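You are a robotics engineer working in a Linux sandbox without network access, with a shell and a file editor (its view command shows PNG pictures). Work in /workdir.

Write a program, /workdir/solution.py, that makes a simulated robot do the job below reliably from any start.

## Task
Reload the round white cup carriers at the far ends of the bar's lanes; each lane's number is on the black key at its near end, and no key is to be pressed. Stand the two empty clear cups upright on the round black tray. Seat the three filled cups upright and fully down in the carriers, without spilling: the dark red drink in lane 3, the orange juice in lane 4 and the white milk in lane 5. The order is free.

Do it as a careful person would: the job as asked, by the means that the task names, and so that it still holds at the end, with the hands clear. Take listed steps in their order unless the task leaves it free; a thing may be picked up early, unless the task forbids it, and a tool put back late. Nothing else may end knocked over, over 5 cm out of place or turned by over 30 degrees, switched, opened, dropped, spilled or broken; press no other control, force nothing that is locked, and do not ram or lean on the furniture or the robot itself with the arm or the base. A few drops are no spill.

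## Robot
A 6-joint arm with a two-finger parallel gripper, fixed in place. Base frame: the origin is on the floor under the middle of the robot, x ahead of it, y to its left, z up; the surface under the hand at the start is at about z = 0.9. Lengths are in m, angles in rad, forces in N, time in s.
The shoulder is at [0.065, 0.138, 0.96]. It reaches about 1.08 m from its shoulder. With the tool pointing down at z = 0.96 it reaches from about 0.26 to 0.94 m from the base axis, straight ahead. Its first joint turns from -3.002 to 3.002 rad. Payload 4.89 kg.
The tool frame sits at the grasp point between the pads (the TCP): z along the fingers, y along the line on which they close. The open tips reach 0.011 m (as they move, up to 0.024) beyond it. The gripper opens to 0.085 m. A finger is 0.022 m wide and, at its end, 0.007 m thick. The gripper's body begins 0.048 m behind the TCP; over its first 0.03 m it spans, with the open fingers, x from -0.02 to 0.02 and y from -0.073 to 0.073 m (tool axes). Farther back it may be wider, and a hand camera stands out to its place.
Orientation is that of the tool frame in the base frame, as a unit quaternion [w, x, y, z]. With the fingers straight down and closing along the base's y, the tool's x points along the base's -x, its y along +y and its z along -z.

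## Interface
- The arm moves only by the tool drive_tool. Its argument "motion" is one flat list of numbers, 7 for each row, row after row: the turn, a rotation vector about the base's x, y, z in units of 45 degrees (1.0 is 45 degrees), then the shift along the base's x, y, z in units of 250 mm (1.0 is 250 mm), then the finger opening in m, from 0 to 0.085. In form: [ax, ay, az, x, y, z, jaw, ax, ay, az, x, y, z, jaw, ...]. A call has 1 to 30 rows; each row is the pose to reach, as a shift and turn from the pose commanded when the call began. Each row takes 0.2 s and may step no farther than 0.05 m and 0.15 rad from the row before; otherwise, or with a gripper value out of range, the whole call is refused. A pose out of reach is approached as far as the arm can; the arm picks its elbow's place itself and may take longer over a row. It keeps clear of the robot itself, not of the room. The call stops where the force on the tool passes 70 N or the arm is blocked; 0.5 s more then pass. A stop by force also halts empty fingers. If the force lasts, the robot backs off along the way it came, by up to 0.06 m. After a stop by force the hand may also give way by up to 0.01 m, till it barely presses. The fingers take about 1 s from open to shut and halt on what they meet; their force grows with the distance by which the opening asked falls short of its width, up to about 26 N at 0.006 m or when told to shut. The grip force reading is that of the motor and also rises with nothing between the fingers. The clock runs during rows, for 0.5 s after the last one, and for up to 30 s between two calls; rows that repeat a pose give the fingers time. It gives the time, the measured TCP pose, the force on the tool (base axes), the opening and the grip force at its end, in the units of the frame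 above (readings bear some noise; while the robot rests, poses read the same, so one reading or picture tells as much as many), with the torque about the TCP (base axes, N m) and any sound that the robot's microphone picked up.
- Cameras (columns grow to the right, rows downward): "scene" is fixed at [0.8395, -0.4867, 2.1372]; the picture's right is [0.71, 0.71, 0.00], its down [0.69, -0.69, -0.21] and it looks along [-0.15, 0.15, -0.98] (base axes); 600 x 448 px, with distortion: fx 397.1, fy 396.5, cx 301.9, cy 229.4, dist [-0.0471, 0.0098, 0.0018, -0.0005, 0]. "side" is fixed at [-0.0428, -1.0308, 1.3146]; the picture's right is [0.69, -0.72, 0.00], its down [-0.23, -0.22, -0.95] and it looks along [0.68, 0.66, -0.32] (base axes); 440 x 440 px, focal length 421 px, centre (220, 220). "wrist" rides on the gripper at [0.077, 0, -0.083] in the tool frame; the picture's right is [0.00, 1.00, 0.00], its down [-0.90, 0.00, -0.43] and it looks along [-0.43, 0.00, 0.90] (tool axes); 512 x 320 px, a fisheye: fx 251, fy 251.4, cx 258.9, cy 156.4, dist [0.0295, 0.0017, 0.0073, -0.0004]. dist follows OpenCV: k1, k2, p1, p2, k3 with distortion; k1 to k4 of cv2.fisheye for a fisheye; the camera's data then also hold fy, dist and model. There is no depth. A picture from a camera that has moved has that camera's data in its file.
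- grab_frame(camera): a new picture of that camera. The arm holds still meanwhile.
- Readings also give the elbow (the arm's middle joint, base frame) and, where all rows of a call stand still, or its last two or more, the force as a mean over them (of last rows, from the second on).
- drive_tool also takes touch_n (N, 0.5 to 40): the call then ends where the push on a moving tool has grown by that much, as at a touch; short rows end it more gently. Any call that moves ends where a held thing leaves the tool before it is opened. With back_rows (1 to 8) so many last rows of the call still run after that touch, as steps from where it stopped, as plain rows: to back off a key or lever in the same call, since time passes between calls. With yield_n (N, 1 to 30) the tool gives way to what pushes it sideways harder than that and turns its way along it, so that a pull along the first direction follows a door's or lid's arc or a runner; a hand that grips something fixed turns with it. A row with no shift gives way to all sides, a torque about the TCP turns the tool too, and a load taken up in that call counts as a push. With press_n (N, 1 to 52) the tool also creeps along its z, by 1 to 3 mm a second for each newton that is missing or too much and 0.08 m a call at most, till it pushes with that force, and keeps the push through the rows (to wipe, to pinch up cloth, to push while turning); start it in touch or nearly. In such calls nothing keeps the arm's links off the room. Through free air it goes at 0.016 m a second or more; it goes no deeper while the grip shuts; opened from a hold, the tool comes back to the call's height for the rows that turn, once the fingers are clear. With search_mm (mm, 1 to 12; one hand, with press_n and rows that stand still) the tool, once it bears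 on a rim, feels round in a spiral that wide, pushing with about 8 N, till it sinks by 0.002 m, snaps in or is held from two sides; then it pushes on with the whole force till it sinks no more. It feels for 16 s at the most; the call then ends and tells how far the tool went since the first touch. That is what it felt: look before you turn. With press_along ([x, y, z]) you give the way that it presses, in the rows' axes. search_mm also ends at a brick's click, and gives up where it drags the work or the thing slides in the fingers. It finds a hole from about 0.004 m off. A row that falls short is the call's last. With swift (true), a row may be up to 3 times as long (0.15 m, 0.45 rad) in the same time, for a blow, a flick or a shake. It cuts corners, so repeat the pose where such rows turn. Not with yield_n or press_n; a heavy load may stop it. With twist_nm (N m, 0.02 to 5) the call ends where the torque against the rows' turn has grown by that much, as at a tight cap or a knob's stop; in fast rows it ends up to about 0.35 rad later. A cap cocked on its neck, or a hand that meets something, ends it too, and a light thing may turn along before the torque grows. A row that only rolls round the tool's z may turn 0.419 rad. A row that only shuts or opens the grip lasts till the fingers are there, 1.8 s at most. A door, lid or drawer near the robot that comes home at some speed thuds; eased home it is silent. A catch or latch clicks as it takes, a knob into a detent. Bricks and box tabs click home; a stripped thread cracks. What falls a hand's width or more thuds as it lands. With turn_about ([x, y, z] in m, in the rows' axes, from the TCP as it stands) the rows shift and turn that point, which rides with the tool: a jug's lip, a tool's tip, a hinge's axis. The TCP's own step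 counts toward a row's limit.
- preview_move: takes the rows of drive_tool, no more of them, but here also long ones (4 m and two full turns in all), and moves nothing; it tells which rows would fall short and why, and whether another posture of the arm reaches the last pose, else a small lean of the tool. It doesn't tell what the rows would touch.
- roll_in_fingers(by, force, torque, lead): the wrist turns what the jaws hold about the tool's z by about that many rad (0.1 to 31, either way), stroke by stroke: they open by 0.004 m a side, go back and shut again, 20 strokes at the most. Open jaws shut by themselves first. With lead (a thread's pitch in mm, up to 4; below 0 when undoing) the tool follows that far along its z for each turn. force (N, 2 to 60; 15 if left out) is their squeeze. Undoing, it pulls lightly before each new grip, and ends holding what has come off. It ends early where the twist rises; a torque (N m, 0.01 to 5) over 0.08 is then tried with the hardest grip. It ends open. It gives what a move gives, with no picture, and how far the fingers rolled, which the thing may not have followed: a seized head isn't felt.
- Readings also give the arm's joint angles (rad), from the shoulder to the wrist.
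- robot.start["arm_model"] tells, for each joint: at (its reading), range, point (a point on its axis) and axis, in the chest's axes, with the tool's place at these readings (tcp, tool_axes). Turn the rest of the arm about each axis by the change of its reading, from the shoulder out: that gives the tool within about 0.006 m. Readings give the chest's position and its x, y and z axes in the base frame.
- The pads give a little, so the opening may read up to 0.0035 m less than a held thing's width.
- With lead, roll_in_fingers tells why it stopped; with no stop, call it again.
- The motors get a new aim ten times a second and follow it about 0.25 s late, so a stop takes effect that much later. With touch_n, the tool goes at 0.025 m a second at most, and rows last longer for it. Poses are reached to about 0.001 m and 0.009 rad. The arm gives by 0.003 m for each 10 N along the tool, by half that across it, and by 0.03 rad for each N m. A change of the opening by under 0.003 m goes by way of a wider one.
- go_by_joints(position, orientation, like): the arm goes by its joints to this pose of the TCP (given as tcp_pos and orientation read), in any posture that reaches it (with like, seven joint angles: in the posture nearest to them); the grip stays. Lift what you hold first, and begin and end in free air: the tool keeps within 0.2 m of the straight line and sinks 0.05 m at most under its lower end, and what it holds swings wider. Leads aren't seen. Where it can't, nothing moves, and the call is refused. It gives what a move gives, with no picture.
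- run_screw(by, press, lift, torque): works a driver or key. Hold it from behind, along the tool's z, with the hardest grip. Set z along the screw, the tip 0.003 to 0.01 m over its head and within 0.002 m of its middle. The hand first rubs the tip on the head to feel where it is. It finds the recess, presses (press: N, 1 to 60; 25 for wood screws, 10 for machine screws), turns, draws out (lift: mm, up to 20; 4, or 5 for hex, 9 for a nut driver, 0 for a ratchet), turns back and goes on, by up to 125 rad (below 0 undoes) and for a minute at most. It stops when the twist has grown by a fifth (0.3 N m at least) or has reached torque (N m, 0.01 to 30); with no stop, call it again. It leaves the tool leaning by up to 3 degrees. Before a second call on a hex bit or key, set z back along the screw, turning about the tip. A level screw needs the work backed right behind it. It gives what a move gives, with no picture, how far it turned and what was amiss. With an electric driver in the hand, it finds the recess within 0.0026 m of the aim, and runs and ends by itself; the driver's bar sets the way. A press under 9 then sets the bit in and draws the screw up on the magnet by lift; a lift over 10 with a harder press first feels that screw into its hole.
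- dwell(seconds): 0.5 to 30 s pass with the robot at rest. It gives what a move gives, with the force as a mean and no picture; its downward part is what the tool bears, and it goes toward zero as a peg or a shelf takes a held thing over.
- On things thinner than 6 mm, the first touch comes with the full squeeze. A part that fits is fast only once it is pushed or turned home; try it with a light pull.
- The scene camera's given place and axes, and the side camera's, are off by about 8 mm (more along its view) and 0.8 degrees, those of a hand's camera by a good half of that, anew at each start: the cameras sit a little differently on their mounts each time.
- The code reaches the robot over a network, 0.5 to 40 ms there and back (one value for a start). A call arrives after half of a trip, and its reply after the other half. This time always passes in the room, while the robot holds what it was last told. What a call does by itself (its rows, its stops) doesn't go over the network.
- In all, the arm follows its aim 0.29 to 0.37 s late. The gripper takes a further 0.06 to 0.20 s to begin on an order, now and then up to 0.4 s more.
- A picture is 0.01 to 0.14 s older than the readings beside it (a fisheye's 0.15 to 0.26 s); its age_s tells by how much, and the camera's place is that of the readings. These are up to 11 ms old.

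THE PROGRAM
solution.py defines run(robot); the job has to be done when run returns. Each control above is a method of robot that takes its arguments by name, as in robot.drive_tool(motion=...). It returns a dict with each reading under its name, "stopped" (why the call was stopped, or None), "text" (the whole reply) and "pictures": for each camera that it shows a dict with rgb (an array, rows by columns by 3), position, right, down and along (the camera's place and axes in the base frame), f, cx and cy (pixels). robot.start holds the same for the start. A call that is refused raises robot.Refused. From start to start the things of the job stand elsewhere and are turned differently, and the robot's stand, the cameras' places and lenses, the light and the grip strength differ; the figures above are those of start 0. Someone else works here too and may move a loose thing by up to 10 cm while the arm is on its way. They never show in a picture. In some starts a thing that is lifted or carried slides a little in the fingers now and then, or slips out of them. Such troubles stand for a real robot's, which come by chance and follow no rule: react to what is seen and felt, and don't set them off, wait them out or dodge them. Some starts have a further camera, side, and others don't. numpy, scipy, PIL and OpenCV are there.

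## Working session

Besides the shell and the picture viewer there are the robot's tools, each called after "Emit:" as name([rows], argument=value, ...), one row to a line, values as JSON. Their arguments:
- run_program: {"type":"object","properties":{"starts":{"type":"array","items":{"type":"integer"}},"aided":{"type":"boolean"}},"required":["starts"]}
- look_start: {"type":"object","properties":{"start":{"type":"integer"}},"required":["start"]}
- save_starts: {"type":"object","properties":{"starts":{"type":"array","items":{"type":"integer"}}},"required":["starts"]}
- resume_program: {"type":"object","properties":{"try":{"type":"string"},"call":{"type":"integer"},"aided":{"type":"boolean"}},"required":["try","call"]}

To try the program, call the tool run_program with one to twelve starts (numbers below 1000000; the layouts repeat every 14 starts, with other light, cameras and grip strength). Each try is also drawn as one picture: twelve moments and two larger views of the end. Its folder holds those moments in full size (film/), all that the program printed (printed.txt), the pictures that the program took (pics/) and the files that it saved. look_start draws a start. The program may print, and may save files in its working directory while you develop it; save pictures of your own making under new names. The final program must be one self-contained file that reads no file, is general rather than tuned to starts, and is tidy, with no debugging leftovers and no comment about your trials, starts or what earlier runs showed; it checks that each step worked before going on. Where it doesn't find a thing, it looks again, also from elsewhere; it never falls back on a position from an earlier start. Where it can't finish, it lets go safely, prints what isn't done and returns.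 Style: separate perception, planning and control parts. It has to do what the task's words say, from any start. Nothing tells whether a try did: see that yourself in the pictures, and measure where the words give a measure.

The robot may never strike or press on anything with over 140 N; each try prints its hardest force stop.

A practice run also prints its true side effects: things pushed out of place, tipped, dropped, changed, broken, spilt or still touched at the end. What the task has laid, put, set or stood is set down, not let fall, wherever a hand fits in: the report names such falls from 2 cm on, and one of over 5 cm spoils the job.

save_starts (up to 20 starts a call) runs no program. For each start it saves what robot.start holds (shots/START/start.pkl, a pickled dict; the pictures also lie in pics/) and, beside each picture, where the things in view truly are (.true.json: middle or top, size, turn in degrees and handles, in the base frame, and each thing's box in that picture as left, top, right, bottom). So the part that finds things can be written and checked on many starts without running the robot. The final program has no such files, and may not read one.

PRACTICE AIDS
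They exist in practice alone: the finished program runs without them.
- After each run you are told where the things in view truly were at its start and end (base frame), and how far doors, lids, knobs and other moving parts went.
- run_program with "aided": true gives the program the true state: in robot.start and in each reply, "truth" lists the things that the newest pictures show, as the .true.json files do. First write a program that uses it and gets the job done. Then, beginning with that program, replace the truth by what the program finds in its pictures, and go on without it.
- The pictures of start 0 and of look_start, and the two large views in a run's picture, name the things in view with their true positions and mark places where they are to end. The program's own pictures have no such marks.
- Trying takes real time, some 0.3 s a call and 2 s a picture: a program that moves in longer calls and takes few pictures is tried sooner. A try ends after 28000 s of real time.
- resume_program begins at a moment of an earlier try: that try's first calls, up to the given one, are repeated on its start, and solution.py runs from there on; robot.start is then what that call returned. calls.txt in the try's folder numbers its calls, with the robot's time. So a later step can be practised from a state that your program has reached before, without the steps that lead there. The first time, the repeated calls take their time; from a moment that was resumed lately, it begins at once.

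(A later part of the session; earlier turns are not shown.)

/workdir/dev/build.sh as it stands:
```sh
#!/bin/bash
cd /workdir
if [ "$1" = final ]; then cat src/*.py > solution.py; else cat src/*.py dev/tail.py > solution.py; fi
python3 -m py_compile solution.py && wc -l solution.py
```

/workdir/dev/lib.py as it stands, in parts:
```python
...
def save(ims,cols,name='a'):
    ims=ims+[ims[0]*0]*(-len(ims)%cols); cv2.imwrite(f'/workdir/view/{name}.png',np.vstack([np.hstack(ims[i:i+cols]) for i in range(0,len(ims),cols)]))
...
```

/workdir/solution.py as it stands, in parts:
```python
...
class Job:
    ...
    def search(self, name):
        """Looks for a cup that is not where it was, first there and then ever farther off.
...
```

```bash
cd /workdir && cat src/c_things.py
```

```text
# ------------------------------------------------------------------ perception: things

CUP_RIM = Ring(0.0815, 0.0395, 0.0035, "clear")
CUP_STEP = Ring(0.067, 0.0358, 0.0012, "clear")
CUP_BASE = Ring(0.003, 0.0265, 0.0012, "clear")
CARRIER_LIP = Ring(0.010, 0.0387, 0.002, "bright")
CARRIER_FLOOR = Ring(0.0, 0.0295, 0.002, "edge")
TRAY_RIM = Ring(0.018, 0.175, 0.009, "dark")
KEY_CAP = Ring(0.0, 0.015, 0.011, "dark")
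SEAT_Z, TRAY_Z, KEY_Z = COUNTER_Z - 0.004, COUNTER_Z + 0.004, COUNTER_Z + 0.007
WALL_RADIUS, WALL_SLOPE = 0.0268, 0.1
LYING_MIDDLE, LYING_RADIUS, LYING_RISE = 0.041, 0.033, 0.123  # along the axis, over the ground; the axis' slope
CUP_WIDTH = 0.0738  # the opening at which the pads begin to dent a cup
CUP_CLEAR = 0.22  # the least score of a fit

DIGIT_STROKES = {  # on a grid 4 wide and 8 high, from the top left
    1: [0.5, 1, 2.3, 0, 2.3, 8],
    2: [0, 1, 1.5, 0, 3, 0.2, 3.8, 1.8, 3.3, 3.6, 0, 8, 4, 8],
    3: [0, 0.5, 2, 0, 3.6, 1, 3.5, 2.8, 1.4, 3.8, 3.4, 4.4, 4, 6, 3.2, 7.6, 1.8, 8, 0, 7.4],
    4: [3.1, 8, 3.1, 0, -0.2, 5.8, 4.4, 5.8],
    5: [3.6, 0, 0.5, 0, 0.3, 3.4, 2.2, 3.1, 3.7, 4.2, 3.9, 6.2, 3, 7.7, 1.6, 8, 0, 7.4],
    6: [3.6, 0.3, 2, 0, 0.5, 1.5, 0, 5, 0.7, 7.5, 2.2, 8, 3.8, 6.8, 3.8, 4.4, 2.2, 3.2, 0.2, 4.4],
    7: [0, 0, 4, 0, 1.4, 8],
    8: [2, 3.8, 0.4, 2.6, 0.4, 0.9, 2, 0, 3.6, 0.9, 3.6, 2.6, 0, 5.2, 0.2, 7.2, 2, 8, 3.8, 7.2, 4, 5.2, 2, 3.8],
    9: [0.4, 7.7, 2, 8, 3.5, 6.5, 4, 3, 3.3, 0.5, 1.8, 0, 0.2, 1.2, 0.2, 3.6, 1.8, 4.8, 3.8, 3.6],
}


@dataclass(frozen=True, eq=False)
class Cup:
    """A cup: the middle of its foot, its axis toward the mouth, its drink, the drink's level
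    and whether it sits in a carrier."""
    foot: np.ndarray
    axis: np.ndarray = field(default_factory=UP.copy)
    drink: str = None
    level: float = None
    seated: bool = False

    @property
    def lean(self):
        return np.arccos(np.clip(self.axis[2], -1, 1))

    @property
    def lying(self):
        return self.lean > rad(45)

    @property
    def rings(self):
        return CUP_RIM, CUP_STEP, drink_top(self.level) if self.level else CUP_BASE

    def moved(self, shift, lean):
        """The cup with its mouth shifted and its axis swung by these vectors (or by each of several)."""
        axis = unit(self.axis + lean)
        return replace(self, foot=self.point(0.075) + shift - 0.075 * axis, axis=axis)

    def point(self, height):
        return self.foot + height * self.axis

    def carried(self, start, end):
        """Where the cup is once the tool that holds it has gone from one pose to another."""
        turn = end.axes @ start.axes.T
        return replace(self, foot=end.p + turn @ (self.foot - start.p), axis=turn @ self.axis, seated=False)


def drink_top(level):
    return Ring(level, WALL_RADIUS + WALL_SLOPE * level - 0.0006, 0.0, "edge", WALL_SLOPE)


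def level_grid(centre, half, cell):
    """Points of a level square round the centre; columns run along x and rows along y."""
    ticks = np.arange(-round(half / cell), round(half / cell) + 1) * cell
    return centre + np.stack([*np.meshgrid(ticks, ticks), np.zeros((len(ticks), len(ticks)))], -1)


def peaks(evidence, grid, least, spacing=0.07, count=12):
    """The places of a map's local maxima, best first."""
    evidence, found = evidence.copy(), []
    while evidence.max() > least and len(found) < count:
        found.append(grid[np.unravel_index(evidence.argmax(), evidence.shape)])
        evidence[gap(grid, found[-1]) < spacing] = 0
    return found


def fused_map(views, grid, ring):
    """The views' mean evidence for a ring, over that of the texture round it. Nearer and
    fuller sights count for more."""
    cell = gap(grid[0, 0], grid[0, 1])
    slack = np.ones((2 * round(0.003 / cell) + 1,) * 2)
    total, weights = np.zeros((2, *grid.shape[:2]))
    for view in views:
        near = gap(grid, view.origin) < 0.5 + ring.radius
        part = np.ix_(near.any(1), near.any(0))
        if min(grid[part].shape[:2]) < 2:
            continue
        evidence, seen = view.ring_map(ring, grid[part])
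        evidence -= cv2.GaussianBlur(evidence, (0, 0), max(0.25 * ring.radius, 2 * ring.width) / cell)
        weight = seen ** 2 * (0.4 / np.linalg.norm(grid[part] - view.origin, axis=-1)) ** 4
        total[part] += weight * cv2.dilate(evidence.clip(0), slack)
        weights[part] += weight
    return total / (weights + 0.05)


def cup_spots(views, around, reach, count=12):
    """Likely feet of upright cups, best first."""
    grid = level_grid(at_height(around, COUNTER_Z), reach + 0.05, 0.002 if reach > 0.3 else 0.0015)
    rim, drink = fused_map(views, grid, CUP_RIM), fused_map(views, grid, drink_top(0.064))
    return peaks((rim + np.sqrt(rim * drink)) * (gap(grid, around) < reach), grid, 0.1, count=count)


def cup_score(views, cup, dent=0.0):
    weights = (0.5, 0.5, 0.25 if cup.level else 0.5)
    return sum(weight * view.ring_score(ring, cup.foot, cup.axis, dent * (ring is not CUP_BASE))
               for view in views for weight, ring in zip(weights, cup.rings)) / len(views)


def fit_cup(views, cup, reach, depth, dent=0.0):
    """The cup shifted to where it fits the views best, and its score. It may be off by reach
    across the last view and by depth along it."""
    last, mouth = views[-1], cup.point(CUP_STEP.height)
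    closing = last.pose.axes[:, 1]
    ways = np.array([unit(np.cross(closing, UP)), closing, unit(mouth - last.origin)])
    cell = max(1.3 * last.pixel_size(mouth), 0.0008)

    def score(x):
        shifted = replace(cup, foot=cup.foot + x @ ways)
        if cup.level:
            fit = cup_score(views, shifted, dent)
        else:
            fit = np.mean([view.ring_score(ring, shifted.foot, cup.axis, dent) for view in views for ring in cup.rings[:2]], 0)
        return fit - 0.03 * np.linalg.norm(x / [reach, reach, depth], axis=-1)

    x, _ = maximise(score, np.zeros(3), [reach, reach, depth], [cell, cell, 0.002])
    cup = replace(cup, foot=cup.foot + x @ ways)
    return cup, cup_score(views, cup, dent)


def polish(views, cup, dent):
    """The cup's pose that lays its rings on the lines traced near them in the views, to a
    fraction of a pixel, and the support for it."""
    turns = spokes(cup.axis, 4)[:2]
    spreads = np.array([0.1, 0.1, 0.1, 0.5, 0.5, 0.002, 0.004, 0.05])  # shift, lean, level, dents of wall and drink

    def posed(x):
        return replace(cup.moved(x[:3], x[3:5] @ turns), level=cup.level and cup.level + x[5])

    def lines(x):
        now, wall = posed(x), dent + x[6]
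        return [(view, ring, *view.ring_line(ring, now.foot, now.axis, part)) for view in views
                for ring, part in zip(now.rings, (wall, wall, wall + x[7] if cup.level else 0))]

    x = np.zeros(8)
    for reach in (4, 3, 2.5):
        start = lines(x)
        traces = [view.trace(ring, uv, normal, view.pixel_size(cup.point(0.075)), reach) for view, ring, uv, normal in start]
        offsets, weights = np.reshape(traces, (len(views), 3, 2, -1)).transpose(2, 0, 1, 3)
        uv, normal = np.reshape([line[2:] for line in start], (len(views), 3, 2, -1, 2)).transpose(2, 0, 1, 3, 4)
        if cup.level:  # the step can't be told from a drink's edge close by
            weights[:, 1] *= by_arcs(((uv[:, 1] - uv[:, 2]) * normal[:, 1]).sum(-1)) + offsets[:, 1] - offsets[:, 2] > 4.5

        def misses(x):
            return by_arcs(((np.reshape([line[2] for line in lines(x)], uv.shape) - uv) * normal).sum(-1)) - offsets

        x = least_squares(lambda x: np.r_[(weights * misses(x)).ravel(), 0.3 * x / spreads], x, loss="cauchy", f_scale=0.5,
                          x_scale=spreads.clip(0, 0.02), max_nfev=20).x
    return replace(posed(x), level=cup.level), np.mean(weights * np.exp(-misses(x) ** 2))


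def fit_leaning(views, cup, pitches, rolls=(0,), dent=0.0):
    """The pose and score of a cup whose mouth is known to within a few millimetres and that
    may be turned by about one of these pitches (about the closing line) and rolls."""
    closing = views[-1].pose.axes[:, 1]
    leans = [np.tan(pitch) * unit(np.cross(cup.axis, closing)) + np.tan(roll) * closing for pitch in pitches for roll in rolls]
    fits = [polish(views, fit_cup(views, cup.moved(0, lean), 0.003, 0.002, dent)[0], dent) for lean in leans]
    cup, _ = max(fits, key=lambda fit: fit[1])
    return cup, cup_score(views, cup, dent)


def inside(view, cup):
    """The colours that show in each of six sectors of an upright cup, against white."""
    pixels = view.rgb.reshape(-1, 3)
    white = np.median(pixels[pixels.sum(1) >= np.percentile(pixels.sum(1), 70)], 0)
    disc = cup.point(0.064) + np.linspace(0.004, 0.024, 6)[:, None] * spokes(UP, 24)[:, None]
    return pick(view.rgb, view.project(disc)).reshape(6, -1, 3) / white


def mottle(colours):
    """How uneven these colours are, glare aside."""
    low, middle, high = np.percentile(colours.mean(-1).clip(0.01, 1), [20, 50, 80])
    return (high - low) / middle


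def with_drink(view, cup):
    """The upright cup with the drink that its most coloured sector tells of; a lamp's glare may
    whiten the others. Milk is bright and even, where an empty cup shows what lies under it."""
    empty, colours = replace(cup, drink=None, level=None), inside(view, cup)
    red, _, blue = min(np.median(colours, 1), key=lambda colour: colour[2] / (colour[0] + 1e-6))
    levels, uneven = np.arange(0.05, 0.074, 0.0005), mottle(colours)
    tops = [view.ring_score(drink_top(level), cup.foot, cup.axis) for level in levels]
    if blue < 0.44 * red:
        drink = "orange juice" if red > 0.45 else "red drink"
    elif np.median(colours[..., 0]) - uneven > 0.63 and max(tops) > 0.2 and cup_score([view], empty) > uneven + 0.03:
        drink = "milk"
    else:
        return empty
    return replace(cup, drink=drink, level=levels[np.argmax(tops)])


def sureness(view, cup):
    """The score of a fitted upright cup, with credit for sitting in a carrier, where its
    rings show faintly but an empty cup mottles the carrier's smooth inside."""
    score = cup_score([view], cup)
    if not cup.seated:
        return score
    if cup.drink:
        return score + 0.04
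    return score + 0.085 + 0.5 * np.clip(mottle(inside(view, cup)) - 0.2, -0.1, 0.1)


def upright_cups(view, around, reach, seats, expected=()):
    """The upright cups that one near view shows round a place: in the carriers, where cups
    are expected, or elsewhere."""
    likely = [cup for cup in [*(Cup(seat, seated=True) for seat in seats), *expected] if gap(cup.foot, around) < reach]
    others = [Cup(foot) for foot in cup_spots([view], around, reach, count=4)
              if all(gap(foot, seat) > 0.06 for seat in seats)]
    fits = []
    for guess in likely + others:
        cup = with_drink(view, fit_cup([view], guess, 0.006, 0.004)[0])
        cup, _ = fit_cup([view], cup, 0.003, 0.002)
        if view.shows(cup.point(CUP_RIM.height)):
            fits.append((sureness(view, cup), cup))
    cups = [cup for score, cup in sorted(fits, key=lambda fit: -fit[0]) if score > CUP_CLEAR]
    return [cup for i, cup in enumerate(cups) if all(gap(cup.foot, other.foot) > 0.06 for other in cups[:i])]


def fit_carrier(view, seat, reach):
    """The middle of a carrier's floor, and the score of its lip."""
    def score(shift):
        foot = seat + shift @ np.eye(3)[:2]
        return view.ring_score(CARRIER_LIP, foot, UP) + 0.3 * view.ring_score(CARRIER_FLOOR, foot, UP)

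    shift, _ = maximise(score, np.zeros(2), [reach, reach], [0.001, 0.001])
    return seat + [*shift, 0], view.ring_score(CARRIER_LIP, seat + [*shift, 0], UP)


def carrier_spots(views, key, forward):
    """Likely places of the carrier at the far end of the lane that begins at this key."""
    grid = level_grid(at_height(key + 0.65 * forward, SEAT_Z), 0.3, 0.002)
    in_lane = (np.abs((grid - key) @ np.cross(UP, forward)) < 0.12) & ((grid - key) @ forward > 0.4)
    return peaks(fused_map(views, grid, CARRIER_LIP) * in_lane, grid, 0.02, count=3)


def find_tray(views, around, reach):
    """The middle of the tray's floor, or None."""
    grid = level_grid(at_height(around, COUNTER_Z), reach + 0.25, 0.005)
    found = peaks(fused_map(views, grid, TRAY_RIM) * (gap(grid, around) < reach), grid, 0.17, count=1)
    return at_height(found[0], TRAY_Z) if found else None


def key_row(views, around, reach):
    """The black keys, which stand in one row along the bar, clearest first."""
    grid = level_grid(at_height(around, KEY_Z), reach, 0.002)
    evidence = fused_map(views, grid, KEY_CAP)
    spots = peaks(evidence, grid, 0.25)
    rows = [[p for p in spots if abs((p - a) @ np.cross(unit(b - a), UP)) < 0.015]
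            for a, b in itertools.combinations(spots[:4], 2)]
    return max(rows, key=lambda row: sum(evidence[gap(grid, p) < 0.001].max() - 0.25 for p in row), default=[])


def digit_scores(view, key, forward):
    """How well each digit matches the one on this key; forward is the digit's up."""
    cell = 0.00025
    ticks = np.arange(-80, 81)[:, None] * cell
    patch = pick(view.rgb.mean(2), view.project(key - ticks[:, None] * forward + ticks * np.cross(forward, UP)))
    scores = {}
    for digit, strokes in DIGIT_STROKES.items():
        mark = np.zeros((48, 40), np.float32)
        cv2.polylines(mark, [np.int32(np.reshape(strokes, (-1, 2)) * [4.5, 4] + [11, 8])], False, 1.0, 5)
        mark = cv2.GaussianBlur(mark, (0, 0), 0.7 * view.pixel_size(key) / cell)
        scores[digit] = cv2.matchTemplate(patch, mark, cv2.TM_CCOEFF_NORMED).max()
    return scores


def number_keys(readings, forward):
    """Lane number to key, from (key, digit scores) pairs; numbers run on along the row."""
    if len(readings) < 2:
        return {}
    places = np.array([key @ np.cross(UP, forward) for key, _ in readings])
    steps = np.round((places - places.min()) / np.diff(np.sort(places)).min()).astype(int)
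    numbers = max((first + sign * steps for first in DIGIT_STROKES for sign in (1, -1)),
                  key=lambda numbers: sum(scores.get(n, 0) for n, (_, scores) in zip(numbers, readings)))
    return {int(n): key for n, (key, _) in zip(numbers, readings)}


def counter_edge(view, key, forward):
    """A point of the counter's near edge, where the shade first drops behind this key."""
    line = at_height(key, COUNTER_Z) - np.arange(0.022, 0.1, 0.001)[:, None] * forward
    band = line + np.linspace(-0.06, 0.06, 13)[:, None, None] * np.cross(UP, forward)
    shade = pick(view.shade, view.project(band))
    drop = ((shade[:, :-4] - shade[:, 4:]).clip(0, 0.15) * view.shows(band[:, 4:])).mean(0)
    return line[4 + np.argmax(drop > 0.6 * drop.max())]


def lying_pose(x, tray):
    """Feet and axes of lying cups, from their middles' x and y and their mouths' azimuth."""
    ground = np.where(gap(x, tray) < TRAY_RIM.radius, TRAY_Z, COUNTER_Z)
    axis = unit(heading(x[..., 2]) + LYING_RISE * UP)
    return np.stack([x[..., 0], x[..., 1], ground + LYING_RADIUS], -1) - LYING_MIDDLE * axis, axis


def cup_sides(view, foot, axis, count):
    """Points on the two sides of cups' outlines, and the way across the outlines."""
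    heights = np.linspace(0.006, 0.06, count)[:, None]
    across = unit(np.cross(axis, foot - view.origin))[..., None, :]
    middle, radius = foot[..., None, :] + heights * axis[..., None, :], WALL_RADIUS + WALL_SLOPE * heights
    return np.concatenate([middle + radius * across, middle - radius * across], -2), across


def outline_score(view, foot, axis):
    """Evidence for empty cups seen from any side."""
    points, across = cup_sides(view, foot, axis, 4 * SECTORS)
    uv, pixel = view.project(points), view.pixel_size(foot.reshape(-1, 3).mean(0))
    sides = view.band_score(CUP_STEP, uv, unit(view.project(points + 0.001 * across) - uv), pixel)
    return np.mean([sides, *(view.ring_score(ring, foot, axis) for ring in (CUP_RIM, CUP_STEP, CUP_BASE))], 0)


def fit_lying(views, cup, reach):
    """The lying cup's pose that fits the views best, and its score."""
    middle, across = cup.point(LYING_MIDDLE), unit(np.cross(UP, cup.axis))

    def posed(x):
        axis = unit(cup.axis + x[..., 3:4] * across + x[..., 4:] * UP)
        return middle + x[..., :3] - LYING_MIDDLE * axis, axis

    def score(x):
        return np.mean([outline_score(view, *posed(x)) for view in views], 0) - np.abs(x) @ [0, 0, 12, 0, 0.3]

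    x, best = maximise(score, np.zeros(5), [reach, reach, 0, 20 * reach, 0], [0.0015, 0.0015, 0.002, 0.05, 0.05])
    return Cup(*posed(x)), best


def lying_cup(view, around, reach, tray):
    """The cup that lies on its side near a place, or None."""
    grid = level_grid(around, reach, 0.005)
    grid = grid[(gap(grid, around) < reach) & view.shows(at_height(around, TRAY_Z + LYING_RADIUS) + (grid - around))]
    lines, guesses = view.thin_lines(CUP_STEP, round(0.003 / view.pixel_size(around))), []
    for azimuth in rad(np.arange(0, 360, 9)):
        places = np.c_[grid[:, :2], np.full(len(grid), azimuth)]
        foot, axis = lying_pose(places, tray)
        rings = [(foot + ring.height * axis)[:, None] + ring.radius * spokes(axis, 20) for ring in (CUP_RIM, CUP_BASE)]
        evidence = 1.0
        for line in rings + np.split(cup_sides(view, foot, axis, 7)[0], 2, 1):
            uv = view.project(line)
            du, dv = np.moveaxis(np.diff(uv, axis=1), -1, 0)
            u, v = np.moveaxis(((uv[:, 1:] + uv[:, :-1]) / 2).round().astype(int), -1, 0)
            way = np.round(np.arctan2(dv, du) * 6 / np.pi).astype(int) % 6
            evidence *= 0.1 + lines[way, v.clip(0, lines.shape[1] - 1), u.clip(0, lines.shape[2] - 1)].mean(1)
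        guesses += [(evidence[i], places[i]) for i in np.argsort(-evidence)[:1]]
    guesses.sort(key=lambda guess: -guess[0])
    fits = [fit_lying([view], Cup(*lying_pose(place, tray)), 0.0045) for _, place in guesses[:8]]
    cup, score = max(fits, key=lambda fit: fit[1], default=(None, 0))
    return cup if score > CUP_CLEAR else None
```

```bash
cd /workdir && bash dev/build.sh final && tail -5 solution.py && python3 - <<'E'
import ast,re,collections
s=open('solution.py').read(); t=ast.parse(s)
names=collections.Counter(re.findall(r'[A-Za-z_]\w*',s))
defs=[n.name for n in ast.walk(t) if isinstance(n,(ast.FunctionDef,ast.ClassDef))]
defs+=[x.id for n in t.body if isinstance(n,ast.Assign) for tg in n.targets for x in ast.walk(tg) if isinstance(x,ast.Name)]
defs+=[(a.asname or a.name) for n in t.body if isinstance(n,(ast.Import,ast.ImportFrom)) for a in n.names]
print('unused',[d for d in defs if names[d]<2])
print([l for l in s.split('\n') if re.search(r'open\(|pickle|truth|debug|TODO|trial',l)])
print(max(map(len,s.split('\n'))))
E
cp solution.py dev/sol_038_final.py; rm -rf dev/src_038; cp -r src dev/src_038
```

```text
1522 solution.py
        job.put_back()
    if job.hand.cracked:
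        print("A cup was heard to crack.")
    left = [name for name in ALL_CUPS if name not in job.done]
    print("Not done: " + ", ".join(left) if left else "All cups are in place.")
unused []
[]
127
```

Emit:
run_program(starts=[42,43,44,45,46,47,48,49,50,51,52,53])

```text
start 42: the program ran to its end; ended at 455 s after 215 calls; force stops 0; side effects: none; picture: runs/038_start42/film.png
truly, at the start (base frame, m): plastic cup middle [1.005, 0.12, 0.937], turned -90.0 degrees; round tray middle [0.431, -0.535, 0.912], turned 89.0 degrees; plastic cup middle [1.012, -0.15, 0.937], turned -90.0 degrees; cup of red drink middle [0.711, -0.558, 0.941], turned -163.0 degrees; third lane cup seat top [0.995, 0.376, 0.896], turned -90.0 degrees; plastic cup middle [0.802, -0.671, 0.941], turned -85.0 degrees; fourth lane cup seat top [1.005, 0.12, 0.896], turned -90.0 degrees; plastic cup middle [0.872, -0.5, 0.941], turned 60.0 degrees; fifth lane cup seat top [1.012, -0.15, 0.896], turned -90.0 degrees; fourth lane key middle [0.345, 0.055, 0.904], slid to -0.0 (shut 0.0, open 0.003); third lane key middle [0.345, 0.339, 0.904], slid to -0.0 (shut 0.0, open 0.003)
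truly, at the end (base frame, m): plastic cup middle [0.372, -0.554, 0.945], turned -158.0 degrees; round tray middle [0.431, -0.535, 0.912], turned 89.0 degrees; plastic cup middle [0.469, -0.483, 0.945], turned -131.0 degrees; cup of red drink middle [0.994, 0.376, 0.937], turned -101.0 degrees; third lane cup seat top [0.995, 0.376, 0.896], turned -90.0 degrees; plastic cup middle [1.004, 0.119, 0.937], turned -36.0 degrees; fourth lane cup seat top [1.005, 0.12, 0.896], turned -90.0 degrees; plastic cup middle [1.011, -0.152, 0.937], turned 83.0 degrees; fifth lane cup seat top [1.012, -0.15, 0.896], turned -90.0 degrees; fifth lane key middle [0.345, -0.235, 0.904], slid to -0.0 (shut 0.0, open 0.003)
truly, parts that move: fourth lane key slides from 0 (shut) to 3 (open) mm: -0 at the start, -0 to -0 on the way, -0 at the end; third lane key slides from 0 (shut) to 3 (open) mm: -0 at the start, -0 to -0 on the way, -0 at the end; second lane key slides from 0 (shut) to 3 (open) mm: -0 at the start, -0 to -0 on the way, -0 at the end; third cup carrier slides from 0 (shut) to 591 (open) mm: 0 at the start, 0 to 0 on the way, 0 at the end; fourth cup carrier slides from 0 (shut) to 599 (open) mm: 0 at the start, 0 to 0 on the way, 0 at the end; fifth cup carrier slides from 0 (shut) to 605 (open) mm: 0 at the start, 0 to 0 on the way, 0 at the end; fifth lane key slides from 0 (shut) to 3 (open) mm: -0 at the start, -0 to -0 on the way, -0 at the end; second cup carrier slides from 0 (shut) to 609 (open) mm: 0 at the start, 0 to 0 on the way, 0 at the end
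All cups are in place.

start 43: the program ran to its end; ended at 406 s after 202 calls; force stops 0; side effects: none; picture: runs/038_start43/film.png
truly, at the start (base frame, m): plastic cup middle [1.005, 0.02, 0.937], turned -90.0 degrees; round tray middle [0.465, -0.635, 0.912], turned 87.0 degrees; plastic cup middle [1.012, -0.25, 0.937], turned -90.0 degrees; cup of red drink middle [0.75, -0.339, 0.941], turned -90.0 degrees; third lane cup seat top [0.995, 0.276, 0.896], turned -90.0 degrees; plastic cup middle [0.816, -0.556, 0.941], turned -67.0 degrees; fourth lane cup seat top [1.005, 0.02, 0.896], turned -90.0 degrees; plastic cup middle [0.973, -0.509, 0.941], turned -158.0 degrees; fifth lane cup seat top [1.012, -0.25, 0.896], turned -90.0 degrees; third lane key middle [0.345, 0.239, 0.904], slid to -0.0 (shut 0.0, open 0.003); fourth lane key middle [0.345, -0.045, 0.904], slid to -0.0 (shut 0.0, open 0.003)
truly, at the end (base frame, m): plastic cup middle [0.403, -0.658, 0.945], turned -154.0 degrees; round tray middle [0.465, -0.635, 0.912], turned 87.0 degrees; plastic cup middle [0.493, -0.583, 0.945], turned -129.0 degrees; cup of red drink middle [0.994, 0.276, 0.937], turned -47.0 degrees; third lane cup seat top [0.995, 0.276, 0.896], turned -90.0 degrees; plastic cup middle [1.004, 0.019, 0.937], turned -30.0 degrees; fourth lane cup seat top [1.005, 0.02, 0.896], turned -90.0 degrees; plastic cup middle [1.012, -0.251, 0.937], turned -143.0 degrees; fifth lane cup seat top [1.012, -0.25, 0.896], turned -90.0 degrees; fifth lane key middle [0.345, -0.335, 0.904], slid to -0.0 (shut 0.0, open 0.003)
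truly, parts that move: third lane key slides from 0 (shut) to 3 (open) mm: -0 at the start, -0 to -0 on the way, -0 at the end; fourth lane key slides from 0 (shut) to 3 (open) mm: -0 at the start, -0 to -0 on the way, -0 at the end; second lane key slides from 0 (shut) to 3 (open) mm: -0 at the start, -0 to -0 on the way, -0 at the end; third cup carrier slides from 0 (shut) to 591 (open) mm: 0 at the start, 0 to 0 on the way, 0 at the end; fourth cup carrier slides from 0 (shut) to 599 (open) mm: 0 at the start, 0 to 0 on the way, 0 at the end; fifth cup carrier slides from 0 (shut) to 605 (open) mm: 0 at the start, 0 to 0 on the way, 0 at the end; fifth lane key slides from 0 (shut) to 3 (open) mm: -0 at the start, -0 to -0 on the way, -0 at the end; second cup carrier slides from 0 (shut) to 609 (open) mm: 0 at the start, 0 to 0 on the way, 0 at the end
All cups are in place.

start 44: the program ran to its end; ended at 438 s after 214 calls; force stops 0; side effects: none; picture: runs/038_start44/film.png
truly, at the start (base frame, m): plastic cup middle [1.005, 0.12, 0.937], turned -90.0 degrees; round tray middle [0.45, -0.57, 0.912], turned -90.0 degrees; plastic cup middle [1.012, -0.15, 0.937], turned -90.0 degrees; cup of red drink middle [0.69, -0.445, 0.941], turned 104.0 degrees; third lane cup seat top [0.995, 0.376, 0.896], turned -90.0 degrees; plastic cup middle [0.748, -0.599, 0.941], turned 41.0 degrees; fourth lane cup seat top [1.005, 0.12, 0.896], turned -90.0 degrees; plastic cup middle [0.969, -0.48, 0.941], turned -46.0 degrees; fifth lane cup seat top [1.012, -0.15, 0.896], turned -90.0 degrees; fifth lane key middle [0.345, -0.235, 0.904], slid to -0.0 (shut 0.0, open 0.003)
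truly, at the end (base frame, m): plastic cup middle [0.395, -0.598, 0.945], turned -159.0 degrees; round tray middle [0.45, -0.57, 0.912], turned -90.0 degrees; plastic cup middle [0.483, -0.508, 0.945], turned -131.0 degrees; cup of red drink middle [0.994, 0.375, 0.937], turned 159.0 degrees; third lane cup seat top [0.995, 0.376, 0.896], turned -90.0 degrees; plastic cup middle [1.004, 0.119, 0.937], turned 90.0 degrees; fourth lane cup seat top [1.005, 0.12, 0.896], turned -90.0 degrees; plastic cup middle [1.01, -0.149, 0.937], turned -28.0 degrees; fifth lane cup seat top [1.012, -0.15, 0.896], turned -90.0 degrees; fifth lane key middle [0.345, -0.235, 0.904], slid to -0.0 (shut 0.0, open 0.003)
truly, parts that move: fifth lane key slides from 0 (shut) to 3 (open) mm: -0 at the start, -0 to -0 on the way, -0 at the end; third lane key slides from 0 (shut) to 3 (open) mm: -0 at the start, -0 to -0 on the way, -0 at the end; fourth lane key slides from 0 (shut) to 3 (open) mm: -0 at the start, -0 to -0 on the way, -0 at the end; second lane key slides from 0 (shut) to 3 (open) mm: -0 at the start, -0 to -0 on the way, -0 at the end; third cup carrier slides from 0 (shut) to 591 (open) mm: 0 at the start, 0 to 0 on the way, 0 at the end; fourth cup carrier slides from 0 (shut) to 599 (open) mm: 0 at the start, 0 to 0 on the way, 0 at the end; fifth cup carrier slides from 0 (shut) to 605 (open) mm: 0 at the start, 0 to 0 on the way, 0 at the end; second cup carrier slides from 0 (shut) to 609 (open) mm: 0 at the start, 0 to 0 on the way, 0 at the end
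All cups are in place.

start 45: the program ran to its end; ended at 453 s after 218 calls; force stops 0; side effects: none; picture: runs/038_start45/film.png
truly, at the start (base frame, m): plastic cup middle [1.005, 0.22, 0.937], turned -90.0 degrees; round tray middle [0.462, -0.624, 0.912], turned -21.0 degrees; plastic cup middle [1.012, -0.05, 0.937], turned -90.0 degrees; cup of red drink middle [0.577, -0.27, 0.941], turned 102.0 degrees; third lane cup seat top [0.995, 0.476, 0.896], turned -90.0 degrees; plastic cup middle [0.883, -0.515, 0.941], turned -14.0 degrees; fourth lane cup seat top [1.005, 0.22, 0.896], turned -90.0 degrees; plastic cup middle [0.924, -0.304, 0.941], turned 158.0 degrees; fifth lane cup seat top [1.012, -0.05, 0.896], turned -90.0 degrees; fifth lane key middle [0.345, -0.135, 0.904], slid to -0.0 (shut 0.0, open 0.003)
truly, at the end (base frame, m): plastic cup middle [0.505, -0.563, 0.945], turned -156.0 degrees; round tray middle [0.462, -0.624, 0.912], turned -21.0 degrees; plastic cup middle [0.399, -0.654, 0.945], turned -149.0 degrees; cup of red drink middle [0.996, 0.476, 0.937], turned 156.0 degrees; third lane cup seat top [0.995, 0.476, 0.896], turned -90.0 degrees; plastic cup middle [1.005, 0.219, 0.937], turned 32.0 degrees; fourth lane cup seat top [1.005, 0.22, 0.896], turned -90.0 degrees; plastic cup middle [1.013, -0.05, 0.937], turned 173.0 degrees; fifth lane cup seat top [1.012, -0.05, 0.896], turned -90.0 degrees
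truly, parts that move: fifth lane key slides from 0 (shut) to 3 (open) mm: -0 at the start, -0 to -0 on the way, -0 at the end; fourth lane key slides from 0 (shut) to 3 (open) mm: -0 at the start, -0 to -0 on the way, -0 at the end; third lane key slides from 0 (shut) to 3 (open) mm: -0 at the start, -0 to -0 on the way, -0 at the end; third cup carrier slides from 0 (shut) to 591 (open) mm: 0 at the start, 0 to 0 on the way, 0 at the end; fourth cup carrier slides from 0 (shut) to 599 (open) mm: 0 at the start, 0 to 0 on the way, 0 at the end; fifth cup carrier slides from 0 (shut) to 605 (open) mm: 0 at the start, 0 to 0 on the way, 0 at the end; second lane key slides from 0 (shut) to 3 (open) mm: -0 at the start, -0 to -0 on the way, -0 at the end; second cup carrier slides from 0 (shut) to 609 (open) mm: 0 at the start, 0 to 0 on the way, 0 at the end
All cups are in place.

start 46: the program ran to its end; ended at 454 s after 216 calls; force stops 0; side effects: none; picture: runs/038_start46/film.png
truly, at the start (base frame, m): plastic cup middle [1.005, 0.22, 0.937], turned -90.0 degrees; round tray middle [0.49, -0.573, 0.912], turned 77.0 degrees; plastic cup middle [1.012, -0.05, 0.937], turned -90.0 degrees; cup of red drink middle [0.553, -0.277, 0.941], turned 33.0 degrees; third lane cup seat top [0.995, 0.476, 0.896], turned -90.0 degrees; plastic cup middle [0.912, -0.528, 0.941], turned 16.0 degrees; fourth lane cup seat top [1.005, 0.22, 0.896], turned -90.0 degrees; plastic cup middle [0.943, -0.409, 0.941], turned 14.0 degrees; fifth lane cup seat top [1.012, -0.05, 0.896], turned -90.0 degrees; fourth lane key middle [0.345, 0.155, 0.904], slid to -0.0 (shut 0.0, open 0.003); third lane key middle [0.345, 0.439, 0.904], slid to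 -0.0 (shut 0.0, open 0.003)
truly, at the end (base frame, m): plastic cup middle [0.529, -0.518, 0.945], turned -152.0 degrees; round tray middle [0.49, -0.573, 0.912], turned 77.0 degrees; plastic cup middle [0.424, -0.593, 0.945], turned -145.0 degrees; cup of red drink middle [0.995, 0.477, 0.937], turned 88.0 degrees; third lane cup seat top [0.995, 0.476, 0.896], turned -90.0 degrees; plastic cup middle [1.005, 0.221, 0.937], turned 61.0 degrees; fourth lane cup seat top [1.005, 0.22, 0.896], turned -90.0 degrees; plastic cup middle [1.012, -0.049, 0.937], turned 37.0 degrees; fifth lane cup seat top [1.012, -0.05, 0.896], turned -90.0 degrees; fifth lane key middle [0.345, -0.135, 0.904], slid to -0.0 (shut 0.0, open 0.003)
truly, parts that move: fourth lane key slides from 0 (shut) to 3 (open) mm: -0 at the start, -0 to -0 on the way, -0 at the end; third lane key slides from 0 (shut) to 3 (open) mm: -0 at the start, -0 to -0 on the way, -0 at the end; fourth cup carrier slides from 0 (shut) to 599 (open) mm: 0 at the start, 0 to 0 on the way, 0 at the end; fifth cup carrier slides from 0 (shut) to 605 (open) mm: 0 at the start, 0 to 0 on the way, 0 at the end; fifth lane key slides from 0 (shut) to 3 (open) mm: -0 at the start, -0 to -0 on the way, -0 at the end; second lane key slides from 0 (shut) to 3 (open) mm: -0 at the start, -0 to -0 on the way, -0 at the end; third cup carrier slides from 0 (shut) to 591 (open) mm: 0 at the start, 0 to 0 on the way, 0 at the end; second cup carrier slides from 0 (shut) to 609 (open) mm: 0 at the start, 0 to 0 on the way, 0 at the end
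All cups are in place.

start 47: the program ran to its end; ended at 793 s after 341 calls; force stops 0; side effects: none; picture: runs/038_start47/film.png
truly, at the start (base frame, m): plastic cup middle [1.005, 0.22, 0.937], turned -90.0 degrees; round tray middle [0.46, -0.654, 0.912], turned 71.0 degrees; plastic cup middle [1.012, -0.05, 0.937], turned -90.0 degrees; cup of red drink middle [0.988, -0.376, 0.941], turned -35.0 degrees; third lane cup seat top [0.995, 0.476, 0.896], turned -90.0 degrees; plastic cup middle [0.783, -0.582, 0.941], turned -129.0 degrees; fourth lane cup seat top [1.005, 0.22, 0.896], turned -90.0 degrees; plastic cup middle [0.862, -0.379, 0.941], turned 84.0 degrees; fifth lane cup seat top [1.012, -0.05, 0.896], turned -90.0 degrees; fourth lane key middle [0.345, 0.155, 0.904], slid to -0.0 (shut 0.0, open 0.003); third lane key middle [0.345, 0.439, 0.904], slid to -0.0 (shut 0.0, open 0.003)
truly, at the end (base frame, m): plastic cup middle [0.512, -0.61, 0.945], turned 80.0 degrees; round tray middle [0.46, -0.654, 0.912], turned 71.0 degrees; plastic cup middle [0.383, -0.684, 0.945], turned -169.0 degrees; cup of red drink middle [0.993, 0.476, 0.937], turned 14.0 degrees; third lane cup seat top [0.995, 0.476, 0.896], turned -90.0 degrees; plastic cup middle [1.003, 0.219, 0.937], turned -77.0 degrees; fourth lane cup seat top [1.005, 0.22, 0.896], turned -90.0 degrees; plastic cup middle [1.011, -0.05, 0.937], turned 106.0 degrees; fifth lane cup seat top [1.012, -0.05, 0.896], turned -90.0 degrees
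truly, parts that move: fourth lane key slides from 0 (shut) to 3 (open) mm: -0 at the start, -0 to -0 on the way, -0 at the end; third lane key slides from 0 (shut) to 3 (open) mm: -0 at the start, -0 to -0 on the way, -0 at the end; third cup carrier slides from 0 (shut) to 591 (open) mm: 0 at the start, 0 to 0 on the way, 0 at the end; fourth cup carrier slides from 0 (shut) to 599 (open) mm: 0 at the start, 0 to 0 on the way, 0 at the end; fifth cup carrier slides from 0 (shut) to 605 (open) mm: 0 at the start, 0 to 0 on the way, 0 at the end; fifth lane key slides from 0 (shut) to 3 (open) mm: -0 at the start, -0 to -0 on the way, -0 at the end; second lane key slides from 0 (shut) to 3 (open) mm: -0 at the start, -0 to -0 on the way, -0 at the end; second cup carrier slides from 0 (shut) to 609 (open) mm: 0 at the start, 0 to 0 on the way, 0 at the end
first empty cup: a cup slipped out of the fingers
second empty cup: a cup slipped out of the fingers
All cups are in place.

start 48: the program ran to its end; ended at 438 s after 210 calls; force stops 0; side effects: none; picture: runs/038_start48/film.png
truly, at the start (base frame, m): plastic cup middle [1.005, 0.22, 0.937], turned -90.0 degrees; round tray middle [0.44, -0.435, 0.912], turned 173.0 degrees; plastic cup middle [1.012, -0.05, 0.937], turned -90.0 degrees; cup of red drink middle [0.904, -0.47, 0.941], turned -85.0 degrees; third lane cup seat top [0.995, 0.476, 0.896], turned -90.0 degrees; plastic cup middle [0.729, -0.497, 0.941], turned 135.0 degrees; fourth lane cup seat top [1.005, 0.22, 0.896], turned -90.0 degrees; plastic cup middle [0.879, -0.331, 0.941], turned 22.0 degrees; fifth lane cup seat top [1.012, -0.05, 0.896], turned -90.0 degrees; fifth lane key middle [0.345, -0.135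, 0.904], slid to -0.0 (shut 0.0, open 0.003)
truly, at the end (base frame, m): plastic cup middle [0.512, -0.415, 0.945], turned -145.0 degrees; round tray middle [0.44, -0.435, 0.912], turned 173.0 degrees; plastic cup middle [0.421, -0.503, 0.945], turned -138.0 degrees; cup of red drink middle [0.993, 0.477, 0.937], turned -29.0 degrees; third lane cup seat top [0.995, 0.476, 0.896], turned -90.0 degrees; plastic cup middle [1.005, 0.222, 0.937], turned -174.0 degrees; fourth lane cup seat top [1.005, 0.22, 0.896], turned -90.0 degrees; plastic cup middle [1.011, -0.048, 0.937], turned 42.0 degrees; fifth lane cup seat top [1.012, -0.05, 0.896], turned -90.0 degrees; fifth lane key middle [0.345, -0.135, 0.904], slid to -0.0 (shut 0.0, open 0.003)
truly, parts that move: fifth lane key slides from 0 (shut) to 3 (open) mm: -0 at the start, -0 to -0 on the way, -0 at the end; fourth lane key slides from 0 (shut) to 3 (open) mm: -0 at the start, -0 to -0 on the way, -0 at the end; third lane key slides from 0 (shut) to 3 (open) mm: -0 at the start, -0 to -0 on the way, -0 at the end; third cup carrier slides from 0 (shut) to 591 (open) mm: 0 at the start, 0 to 0 on the way, 0 at the end; fourth cup carrier slides from 0 (shut) to 599 (open) mm: 0 at the start, 0 to 0 on the way, 0 at the end; fifth cup carrier slides from 0 (shut) to 605 (open) mm: 0 at the start, 0 to 0 on the way, 0 at the end; second lane key slides from 0 (shut) to 3 (open) mm: -0 at the start, -0 to -0 on the way, -0 at the end; second cup carrier slides from 0 (shut) to 609 (open) mm: 0 at the start, 0 to 0 on the way, 0 at the end
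All cups are in place.

start 49: the program ran to its end; ended at 434 s after 207 calls; force stops 0; side effects: none; picture: runs/038_start49/film.png
truly, at the start (base frame, m): plastic cup middle [1.005, 0.02, 0.937], turned -90.0 degrees; round tray middle [0.475, -0.564, 0.912], turned -19.0 degrees; plastic cup middle [1.012, -0.25, 0.937], turned -90.0 degrees; cup of red drink middle [0.75, -0.423, 0.941], turned -90.0 degrees; third lane cup seat top [0.995, 0.276, 0.896], turned -90.0 degrees; plastic cup middle [0.768, -0.69, 0.941], turned 21.0 degrees; fourth lane cup seat top [1.005, 0.02, 0.896], turned -90.0 degrees; plastic cup middle [0.938, -0.483, 0.941], turned 47.0 degrees; fifth lane cup seat top [1.012, -0.25, 0.896], turned -90.0 degrees; fifth lane key middle [0.345, -0.335, 0.904], slid to -0.0 (shut 0.0, open 0.003); fourth lane key middle [0.345, -0.045, 0.904], slid to -0.0 (shut 0.0, open 0.003)
truly, at the end (base frame, m): plastic cup middle [0.419, -0.588, 0.945], turned -149.0 degrees; round tray middle [0.475, -0.564, 0.912], turned -19.0 degrees; plastic cup middle [0.515, -0.512, 0.945], turned -121.0 degrees; cup of red drink middle [0.994, 0.275, 0.937], turned -42.0 degrees; third lane cup seat top [0.995, 0.276, 0.896], turned -90.0 degrees; plastic cup middle [1.003, 0.022, 0.937], turned 67.0 degrees; fourth lane cup seat top [1.005, 0.02, 0.896], turned -90.0 degrees; plastic cup middle [1.012, -0.251, 0.937], turned 61.0 degrees; fifth lane cup seat top [1.012, -0.25, 0.896], turned -90.0 degrees; fifth lane key middle [0.345, -0.335, 0.904], slid to -0.0 (shut 0.0, open 0.003)
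truly, parts that move: fifth lane key slides from 0 (shut) to 3 (open) mm: -0 at the start, -0 to -0 on the way, -0 at the end; fourth lane key slides from 0 (shut) to 3 (open) mm: -0 at the start, -0 to -0 on the way, -0 at the end; third lane key slides from 0 (shut) to 3 (open) mm: -0 at the start, -0 to -0 on the way, -0 at the end; second lane key slides from 0 (shut) to 3 (open) mm: -0 at the start, -0 to -0 on the way, -0 at the end; third cup carrier slides from 0 (shut) to 591 (open) mm: 0 at the start, 0 to 0 on the way, 0 at the end; fourth cup carrier slides from 0 (shut) to 599 (open) mm: 0 at the start, 0 to 0 on the way, 0 at the end; fifth cup carrier slides from 0 (shut) to 605 (open) mm: 0 at the start, 0 to 0 on the way, 0 at the end; second cup carrier slides from 0 (shut) to 609 (open) mm: 0 at the start, 0 to 0 on the way, 0 at the end
All cups are in place.

start 50: the program ran to its end; ended at 446 s after 213 calls; force stops 0; side effects: none; picture: runs/038_start50/film.png
truly, at the start (base frame, m): plastic cup middle [1.005, 0.07, 0.937], turned -90.0 degrees; round tray middle [0.463, -0.819, 0.912], turned -103.0 degrees; plastic cup middle [1.012, -0.2, 0.937], turned -90.0 degrees; cup of red drink middle [0.56, -0.457, 0.941], turned -81.0 degrees; third lane cup seat top [0.995, 0.326, 0.896], turned -90.0 degrees; plastic cup middle [0.865, -0.539, 0.941], turned 94.0 degrees; fourth lane cup seat top [1.005, 0.07, 0.896], turned -90.0 degrees; plastic cup middle [0.95, -0.427, 0.941], turned 39.0 degrees; fifth lane cup seat top [1.012, -0.2, 0.896], turned -90.0 degrees; fourth lane key middle [0.345, 0.005, 0.904], slid to -0.0 (shut 0.0, open 0.003); fifth lane key middle [0.345, -0.285, 0.904], slid to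 -0.0 (shut 0.0, open 0.003)
truly, at the end (base frame, m): plastic cup middle [0.512, -0.781, 0.945], turned -153.0 degrees; round tray middle [0.463, -0.819, 0.912], turned -103.0 degrees; plastic cup middle [0.393, -0.815, 0.945], turned -146.0 degrees; cup of red drink middle [0.994, 0.324, 0.937], turned -20.0 degrees; third lane cup seat top [0.995, 0.326, 0.896], turned -90.0 degrees; plastic cup middle [1.005, 0.069, 0.937], turned 133.0 degrees; fourth lane cup seat top [1.005, 0.07, 0.896], turned -90.0 degrees; plastic cup middle [1.01, -0.201, 0.937], turned 54.0 degrees; fifth lane cup seat top [1.012, -0.2, 0.896], turned -90.0 degrees
truly, parts that move: fourth lane key slides from 0 (shut) to 3 (open) mm: -0 at the start, -0 to -0 on the way, -0 at the end; fifth lane key slides from 0 (shut) to 3 (open) mm: -0 at the start, -0 to -0 on the way, -0 at the end; third lane key slides from 0 (shut) to 3 (open) mm: -0 at the start, -0 to -0 on the way, -0 at the end; second lane key slides from 0 (shut) to 3 (open) mm: -0 at the start, -0 to -0 on the way, -0 at the end; third cup carrier slides from 0 (shut) to 591 (open) mm: 0 at the start, 0 to 0 on the way, 0 at the end; fourth cup carrier slides from 0 (shut) to 599 (open) mm: 0 at the start, 0 to 0 on the way, 0 at the end; fifth cup carrier slides from 0 (shut) to 605 (open) mm: 0 at the start, 0 to 0 on the way, 0 at the end; second cup carrier slides from 0 (shut) to 609 (open) mm: 0 at the start, 0 to 0 on the way, 0 at the end
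All cups are in place.

start 51: the program ran to its end; ended at 438 s after 215 calls; force stops 0; side effects: none; picture: runs/038_start51/film.png
truly, at the start (base frame, m): plastic cup middle [0.955, 0.27, 0.937], turned -90.0 degrees; round tray middle [0.46, -0.226, 0.912], turned 176.0 degrees; plastic cup middle [0.962, 0.0, 0.937], turned -90.0 degrees; cup of red drink middle [0.809, -0.273, 0.941], turned 167.0 degrees; third lane cup seat top [0.945, 0.526, 0.896], turned -90.0 degrees; plastic cup middle [0.727, -0.442, 0.941], turned 170.0 degrees; fourth lane cup seat top [0.955, 0.27, 0.896], turned -90.0 degrees; plastic cup middle [0.937, -0.362, 0.941], turned 61.0 degrees; fifth lane cup seat top [0.962, 0.0, 0.896], turned -90.0 degrees; fifth lane key middle [0.295, -0.085, 0.904], slid to -0.0 (shut 0.0, open 0.003)
truly, at the end (base frame, m): plastic cup middle [0.492, -0.324, 0.945], turned -151.0 degrees; round tray middle [0.46, -0.226, 0.912], turned 176.0 degrees; plastic cup middle [0.554, -0.197, 0.945], turned -111.0 degrees; cup of red drink middle [0.945, 0.526, 0.937], turned -142.0 degrees; third lane cup seat top [0.945, 0.526, 0.896], turned -90.0 degrees; plastic cup middle [0.955, 0.27, 0.937], turned -140.0 degrees; fourth lane cup seat top [0.955, 0.27, 0.896], turned -90.0 degrees; plastic cup middle [0.962, 0.001, 0.937], turned 83.0 degrees; fifth lane cup seat top [0.962, 0.0, 0.896], turned -90.0 degrees; fifth lane key middle [0.295, -0.085, 0.904], slid to -0.0 (shut 0.0, open 0.003); bar power switch middle [0.258, -0.36, 0.756], turned to 90.0 degrees (shut 0.0, open 90.0)
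truly, parts that move: fifth lane key slides from 0 (shut) to 3 (open) mm: -0 at the start, -0 to -0 on the way, -0 at the end; fourth lane key slides from 0 (shut) to 3 (open) mm: -0 at the start, -0 to -0 on the way, -0 at the end; third lane key slides from 0 (shut) to 3 (open) mm: -0 at the start, -0 to -0 on the way, -0 at the end; fourth cup carrier slides from 0 (shut) to 599 (open) mm: 0 at the start, 0 to 0 on the way, 0 at the end; third cup carrier slides from 0 (shut) to 591 (open) mm: 0 at the start, 0 to 0 on the way, 0 at the end; fifth cup carrier slides from 0 (shut) to 605 (open) mm: 0 at the start, 0 to 0 on the way, 0 at the end; bar power switch turns from 0 (shut) to 90 (open) degrees: 90 at the start, 90 to 90 on the way, 90 at the end; second lane key slides from 0 (shut) to 3 (open) mm: -0 at the start, -0 to -0 on the way, -0 at the end
All cups are in place.

start 52: the program ran to its end; ended at 453 s after 213 calls; force stops 0; side effects: none; picture: runs/038_start52/film.png
truly, at the start (base frame, m): plastic cup middle [1.005, 0.22, 0.937], turned -90.0 degrees; round tray middle [0.515, -0.772, 0.912], turned -180.0 degrees; plastic cup middle [1.012, -0.05, 0.937], turned -90.0 degrees; cup of red drink middle [0.88, -0.293, 0.941], turned 48.0 degrees; third lane cup seat top [0.995, 0.476, 0.896], turned -90.0 degrees; plastic cup middle [0.828, -0.588, 0.941], turned 177.0 degrees; fourth lane cup seat top [1.005, 0.22, 0.896], turned -90.0 degrees; plastic cup middle [0.876, -0.437, 0.941], turned 87.0 degrees; fifth lane cup seat top [1.012, -0.05, 0.896], turned -90.0 degrees; fifth lane key middle [0.345, -0.135, 0.904], slid to -0.0 (shut 0.0, open 0.003)
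truly, at the end (base frame, m): plastic cup middle [0.574, -0.72, 0.945], turned -158.0 degrees; round tray middle [0.515, -0.772, 0.912], turned -180.0 degrees; plastic cup middle [0.459, -0.799, 0.945], turned -147.0 degrees; cup of red drink middle [0.993, 0.477, 0.937], turned 95.0 degrees; third lane cup seat top [0.995, 0.476, 0.896], turned -90.0 degrees; plastic cup middle [1.003, 0.219, 0.937], turned -135.0 degrees; fourth lane cup seat top [1.005, 0.22, 0.896], turned -90.0 degrees; plastic cup middle [1.012, -0.049, 0.937], turned 112.0 degrees; fifth lane cup seat top [1.012, -0.05, 0.896], turned -90.0 degrees; bar power switch middle [0.308, -0.41, 0.756], turned to 90.0 degrees (shut 0.0, open 90.0)
truly, parts that move: fifth lane key slides from 0 (shut) to 3 (open) mm: -0 at the start, -0 to -0 on the way, -0 at the end; fourth lane key slides from 0 (shut) to 3 (open) mm: -0 at the start, -0 to -0 on the way, -0 at the end; third lane key slides from 0 (shut) to 3 (open) mm: -0 at the start, -0 to -0 on the way, -0 at the end; third cup carrier slides from 0 (shut) to 591 (open) mm: 0 at the start, 0 to 0 on the way, 0 at the end; fourth cup carrier slides from 0 (shut) to 599 (open) mm: 0 at the start, 0 to 0 on the way, 0 at the end; fifth cup carrier slides from 0 (shut) to 605 (open) mm: 0 at the start, 0 to 0 on the way, 0 at the end; bar power switch turns from 0 (shut) to 90 (open) degrees: 90 at the start, 90 to 90 on the way, 90 at the end; second lane key slides from 0 (shut) to 3 (open) mm: -0 at the start, -0 to -0 on the way, -0 at the end
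All cups are in place.

start 53: the program ran to its end; ended at 433 s after 210 calls; force stops 0; side effects: none; picture: runs/038_start53/film.png
truly, at the start (base frame, m): plastic cup middle [1.005, 0.22, 0.937], turned -90.0 degrees; round tray middle [0.468, -0.35, 0.912], turned -4.0 degrees; plastic cup middle [1.012, -0.05, 0.937], turned -90.0 degrees; cup of red drink middle [0.75, -0.18, 0.941], turned -90.0 degrees; third lane cup seat top [0.995, 0.476, 0.896], turned -90.0 degrees; plastic cup middle [0.855, -0.48, 0.941], turned 118.0 degrees; fourth lane cup seat top [1.005, 0.22, 0.896], turned -90.0 degrees; plastic cup middle [0.94, -0.305, 0.941], turned 91.0 degrees; fifth lane cup seat top [1.012, -0.05, 0.896], turned -90.0 degrees; fifth lane key middle [0.345, -0.135, 0.904], slid to -0.0 (shut 0.0, open 0.003)
truly, at the end (base frame, m): plastic cup middle [0.571, -0.328, 0.945], turned -135.0 degrees; round tray middle [0.468, -0.35, 0.912], turned -4.0 degrees; plastic cup middle [0.47, -0.434, 0.945], turned -134.0 degrees; cup of red drink middle [0.994, 0.475, 0.937], turned -48.0 degrees; third lane cup seat top [0.995, 0.476, 0.896], turned -90.0 degrees; plastic cup middle [1.004, 0.219, 0.937], turned 162.0 degrees; fourth lane cup seat top [1.005, 0.22, 0.896], turned -90.0 degrees; plastic cup middle [1.011, -0.05, 0.937], turned 107.0 degrees; fifth lane cup seat top [1.012, -0.05, 0.896], turned -90.0 degrees; fifth lane key middle [0.345, -0.135, 0.904], slid to -0.0 (shut 0.0, open 0.003)
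truly, parts that move: fifth lane key slides from 0 (shut) to 3 (open) mm: -0 at the start, -0 to -0 on the way, -0 at the end; fourth lane key slides from 0 (shut) to 3 (open) mm: -0 at the start, -0 to -0 on the way, -0 at the end; third lane key slides from 0 (shut) to 3 (open) mm: -0 at the start, -0 to -0 on the way, -0 at the end; third cup carrier slides from 0 (shut) to 591 (open) mm: 0 at the start, 0 to 0 on the way, 0 at the end; fourth cup carrier slides from 0 (shut) to 599 (open) mm: 0 at the start, 0 to 0 on the way, 0 at the end; fifth cup carrier slides from 0 (shut) to 605 (open) mm: 0 at the start, 0 to 0 on the way, 0 at the end; second lane key slides from 0 (shut) to 3 (open) mm: -0 at the start, -0 to -0 on the way, -0 at the end; second cup carrier slides from 0 (shut) to 609 (open) mm: 0 at the start, 0 to 0 on the way, 0 at the end
All cups are in place.
```

```bash
cd /workdir && ls runs/038_start42/film && python3 - <<'E'
from PIL import Image, ImageDraw
import glob
ims=[]
for s in range(42,54):
    f=sorted(glob.glob(f'runs/038_start{s}/film/*'))
    f=[x for x in f if 'wrist' not in x][-1]
    im=Image.open(f).convert('RGB'); im.thumbnail((480,380)); ImageDraw.Draw(im).text((4,4),str(s),fill=(255,255,0)); ims.append(im)
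W=Image.new('RGB',(480*4,380*3))
for i,im in enumerate(ims): W.paste(im,(480*(i%4),380*(i//4)))
W.save('view/end038.png')
E
```

```text
00_0s.png
01_19s.png
02_52s.png
03_75s.png
04_108s.png
05_133s.png
06_166s.png
07_205s.png
08_265s.png
09_314s.png
10_393s.png
11_455s.png
```

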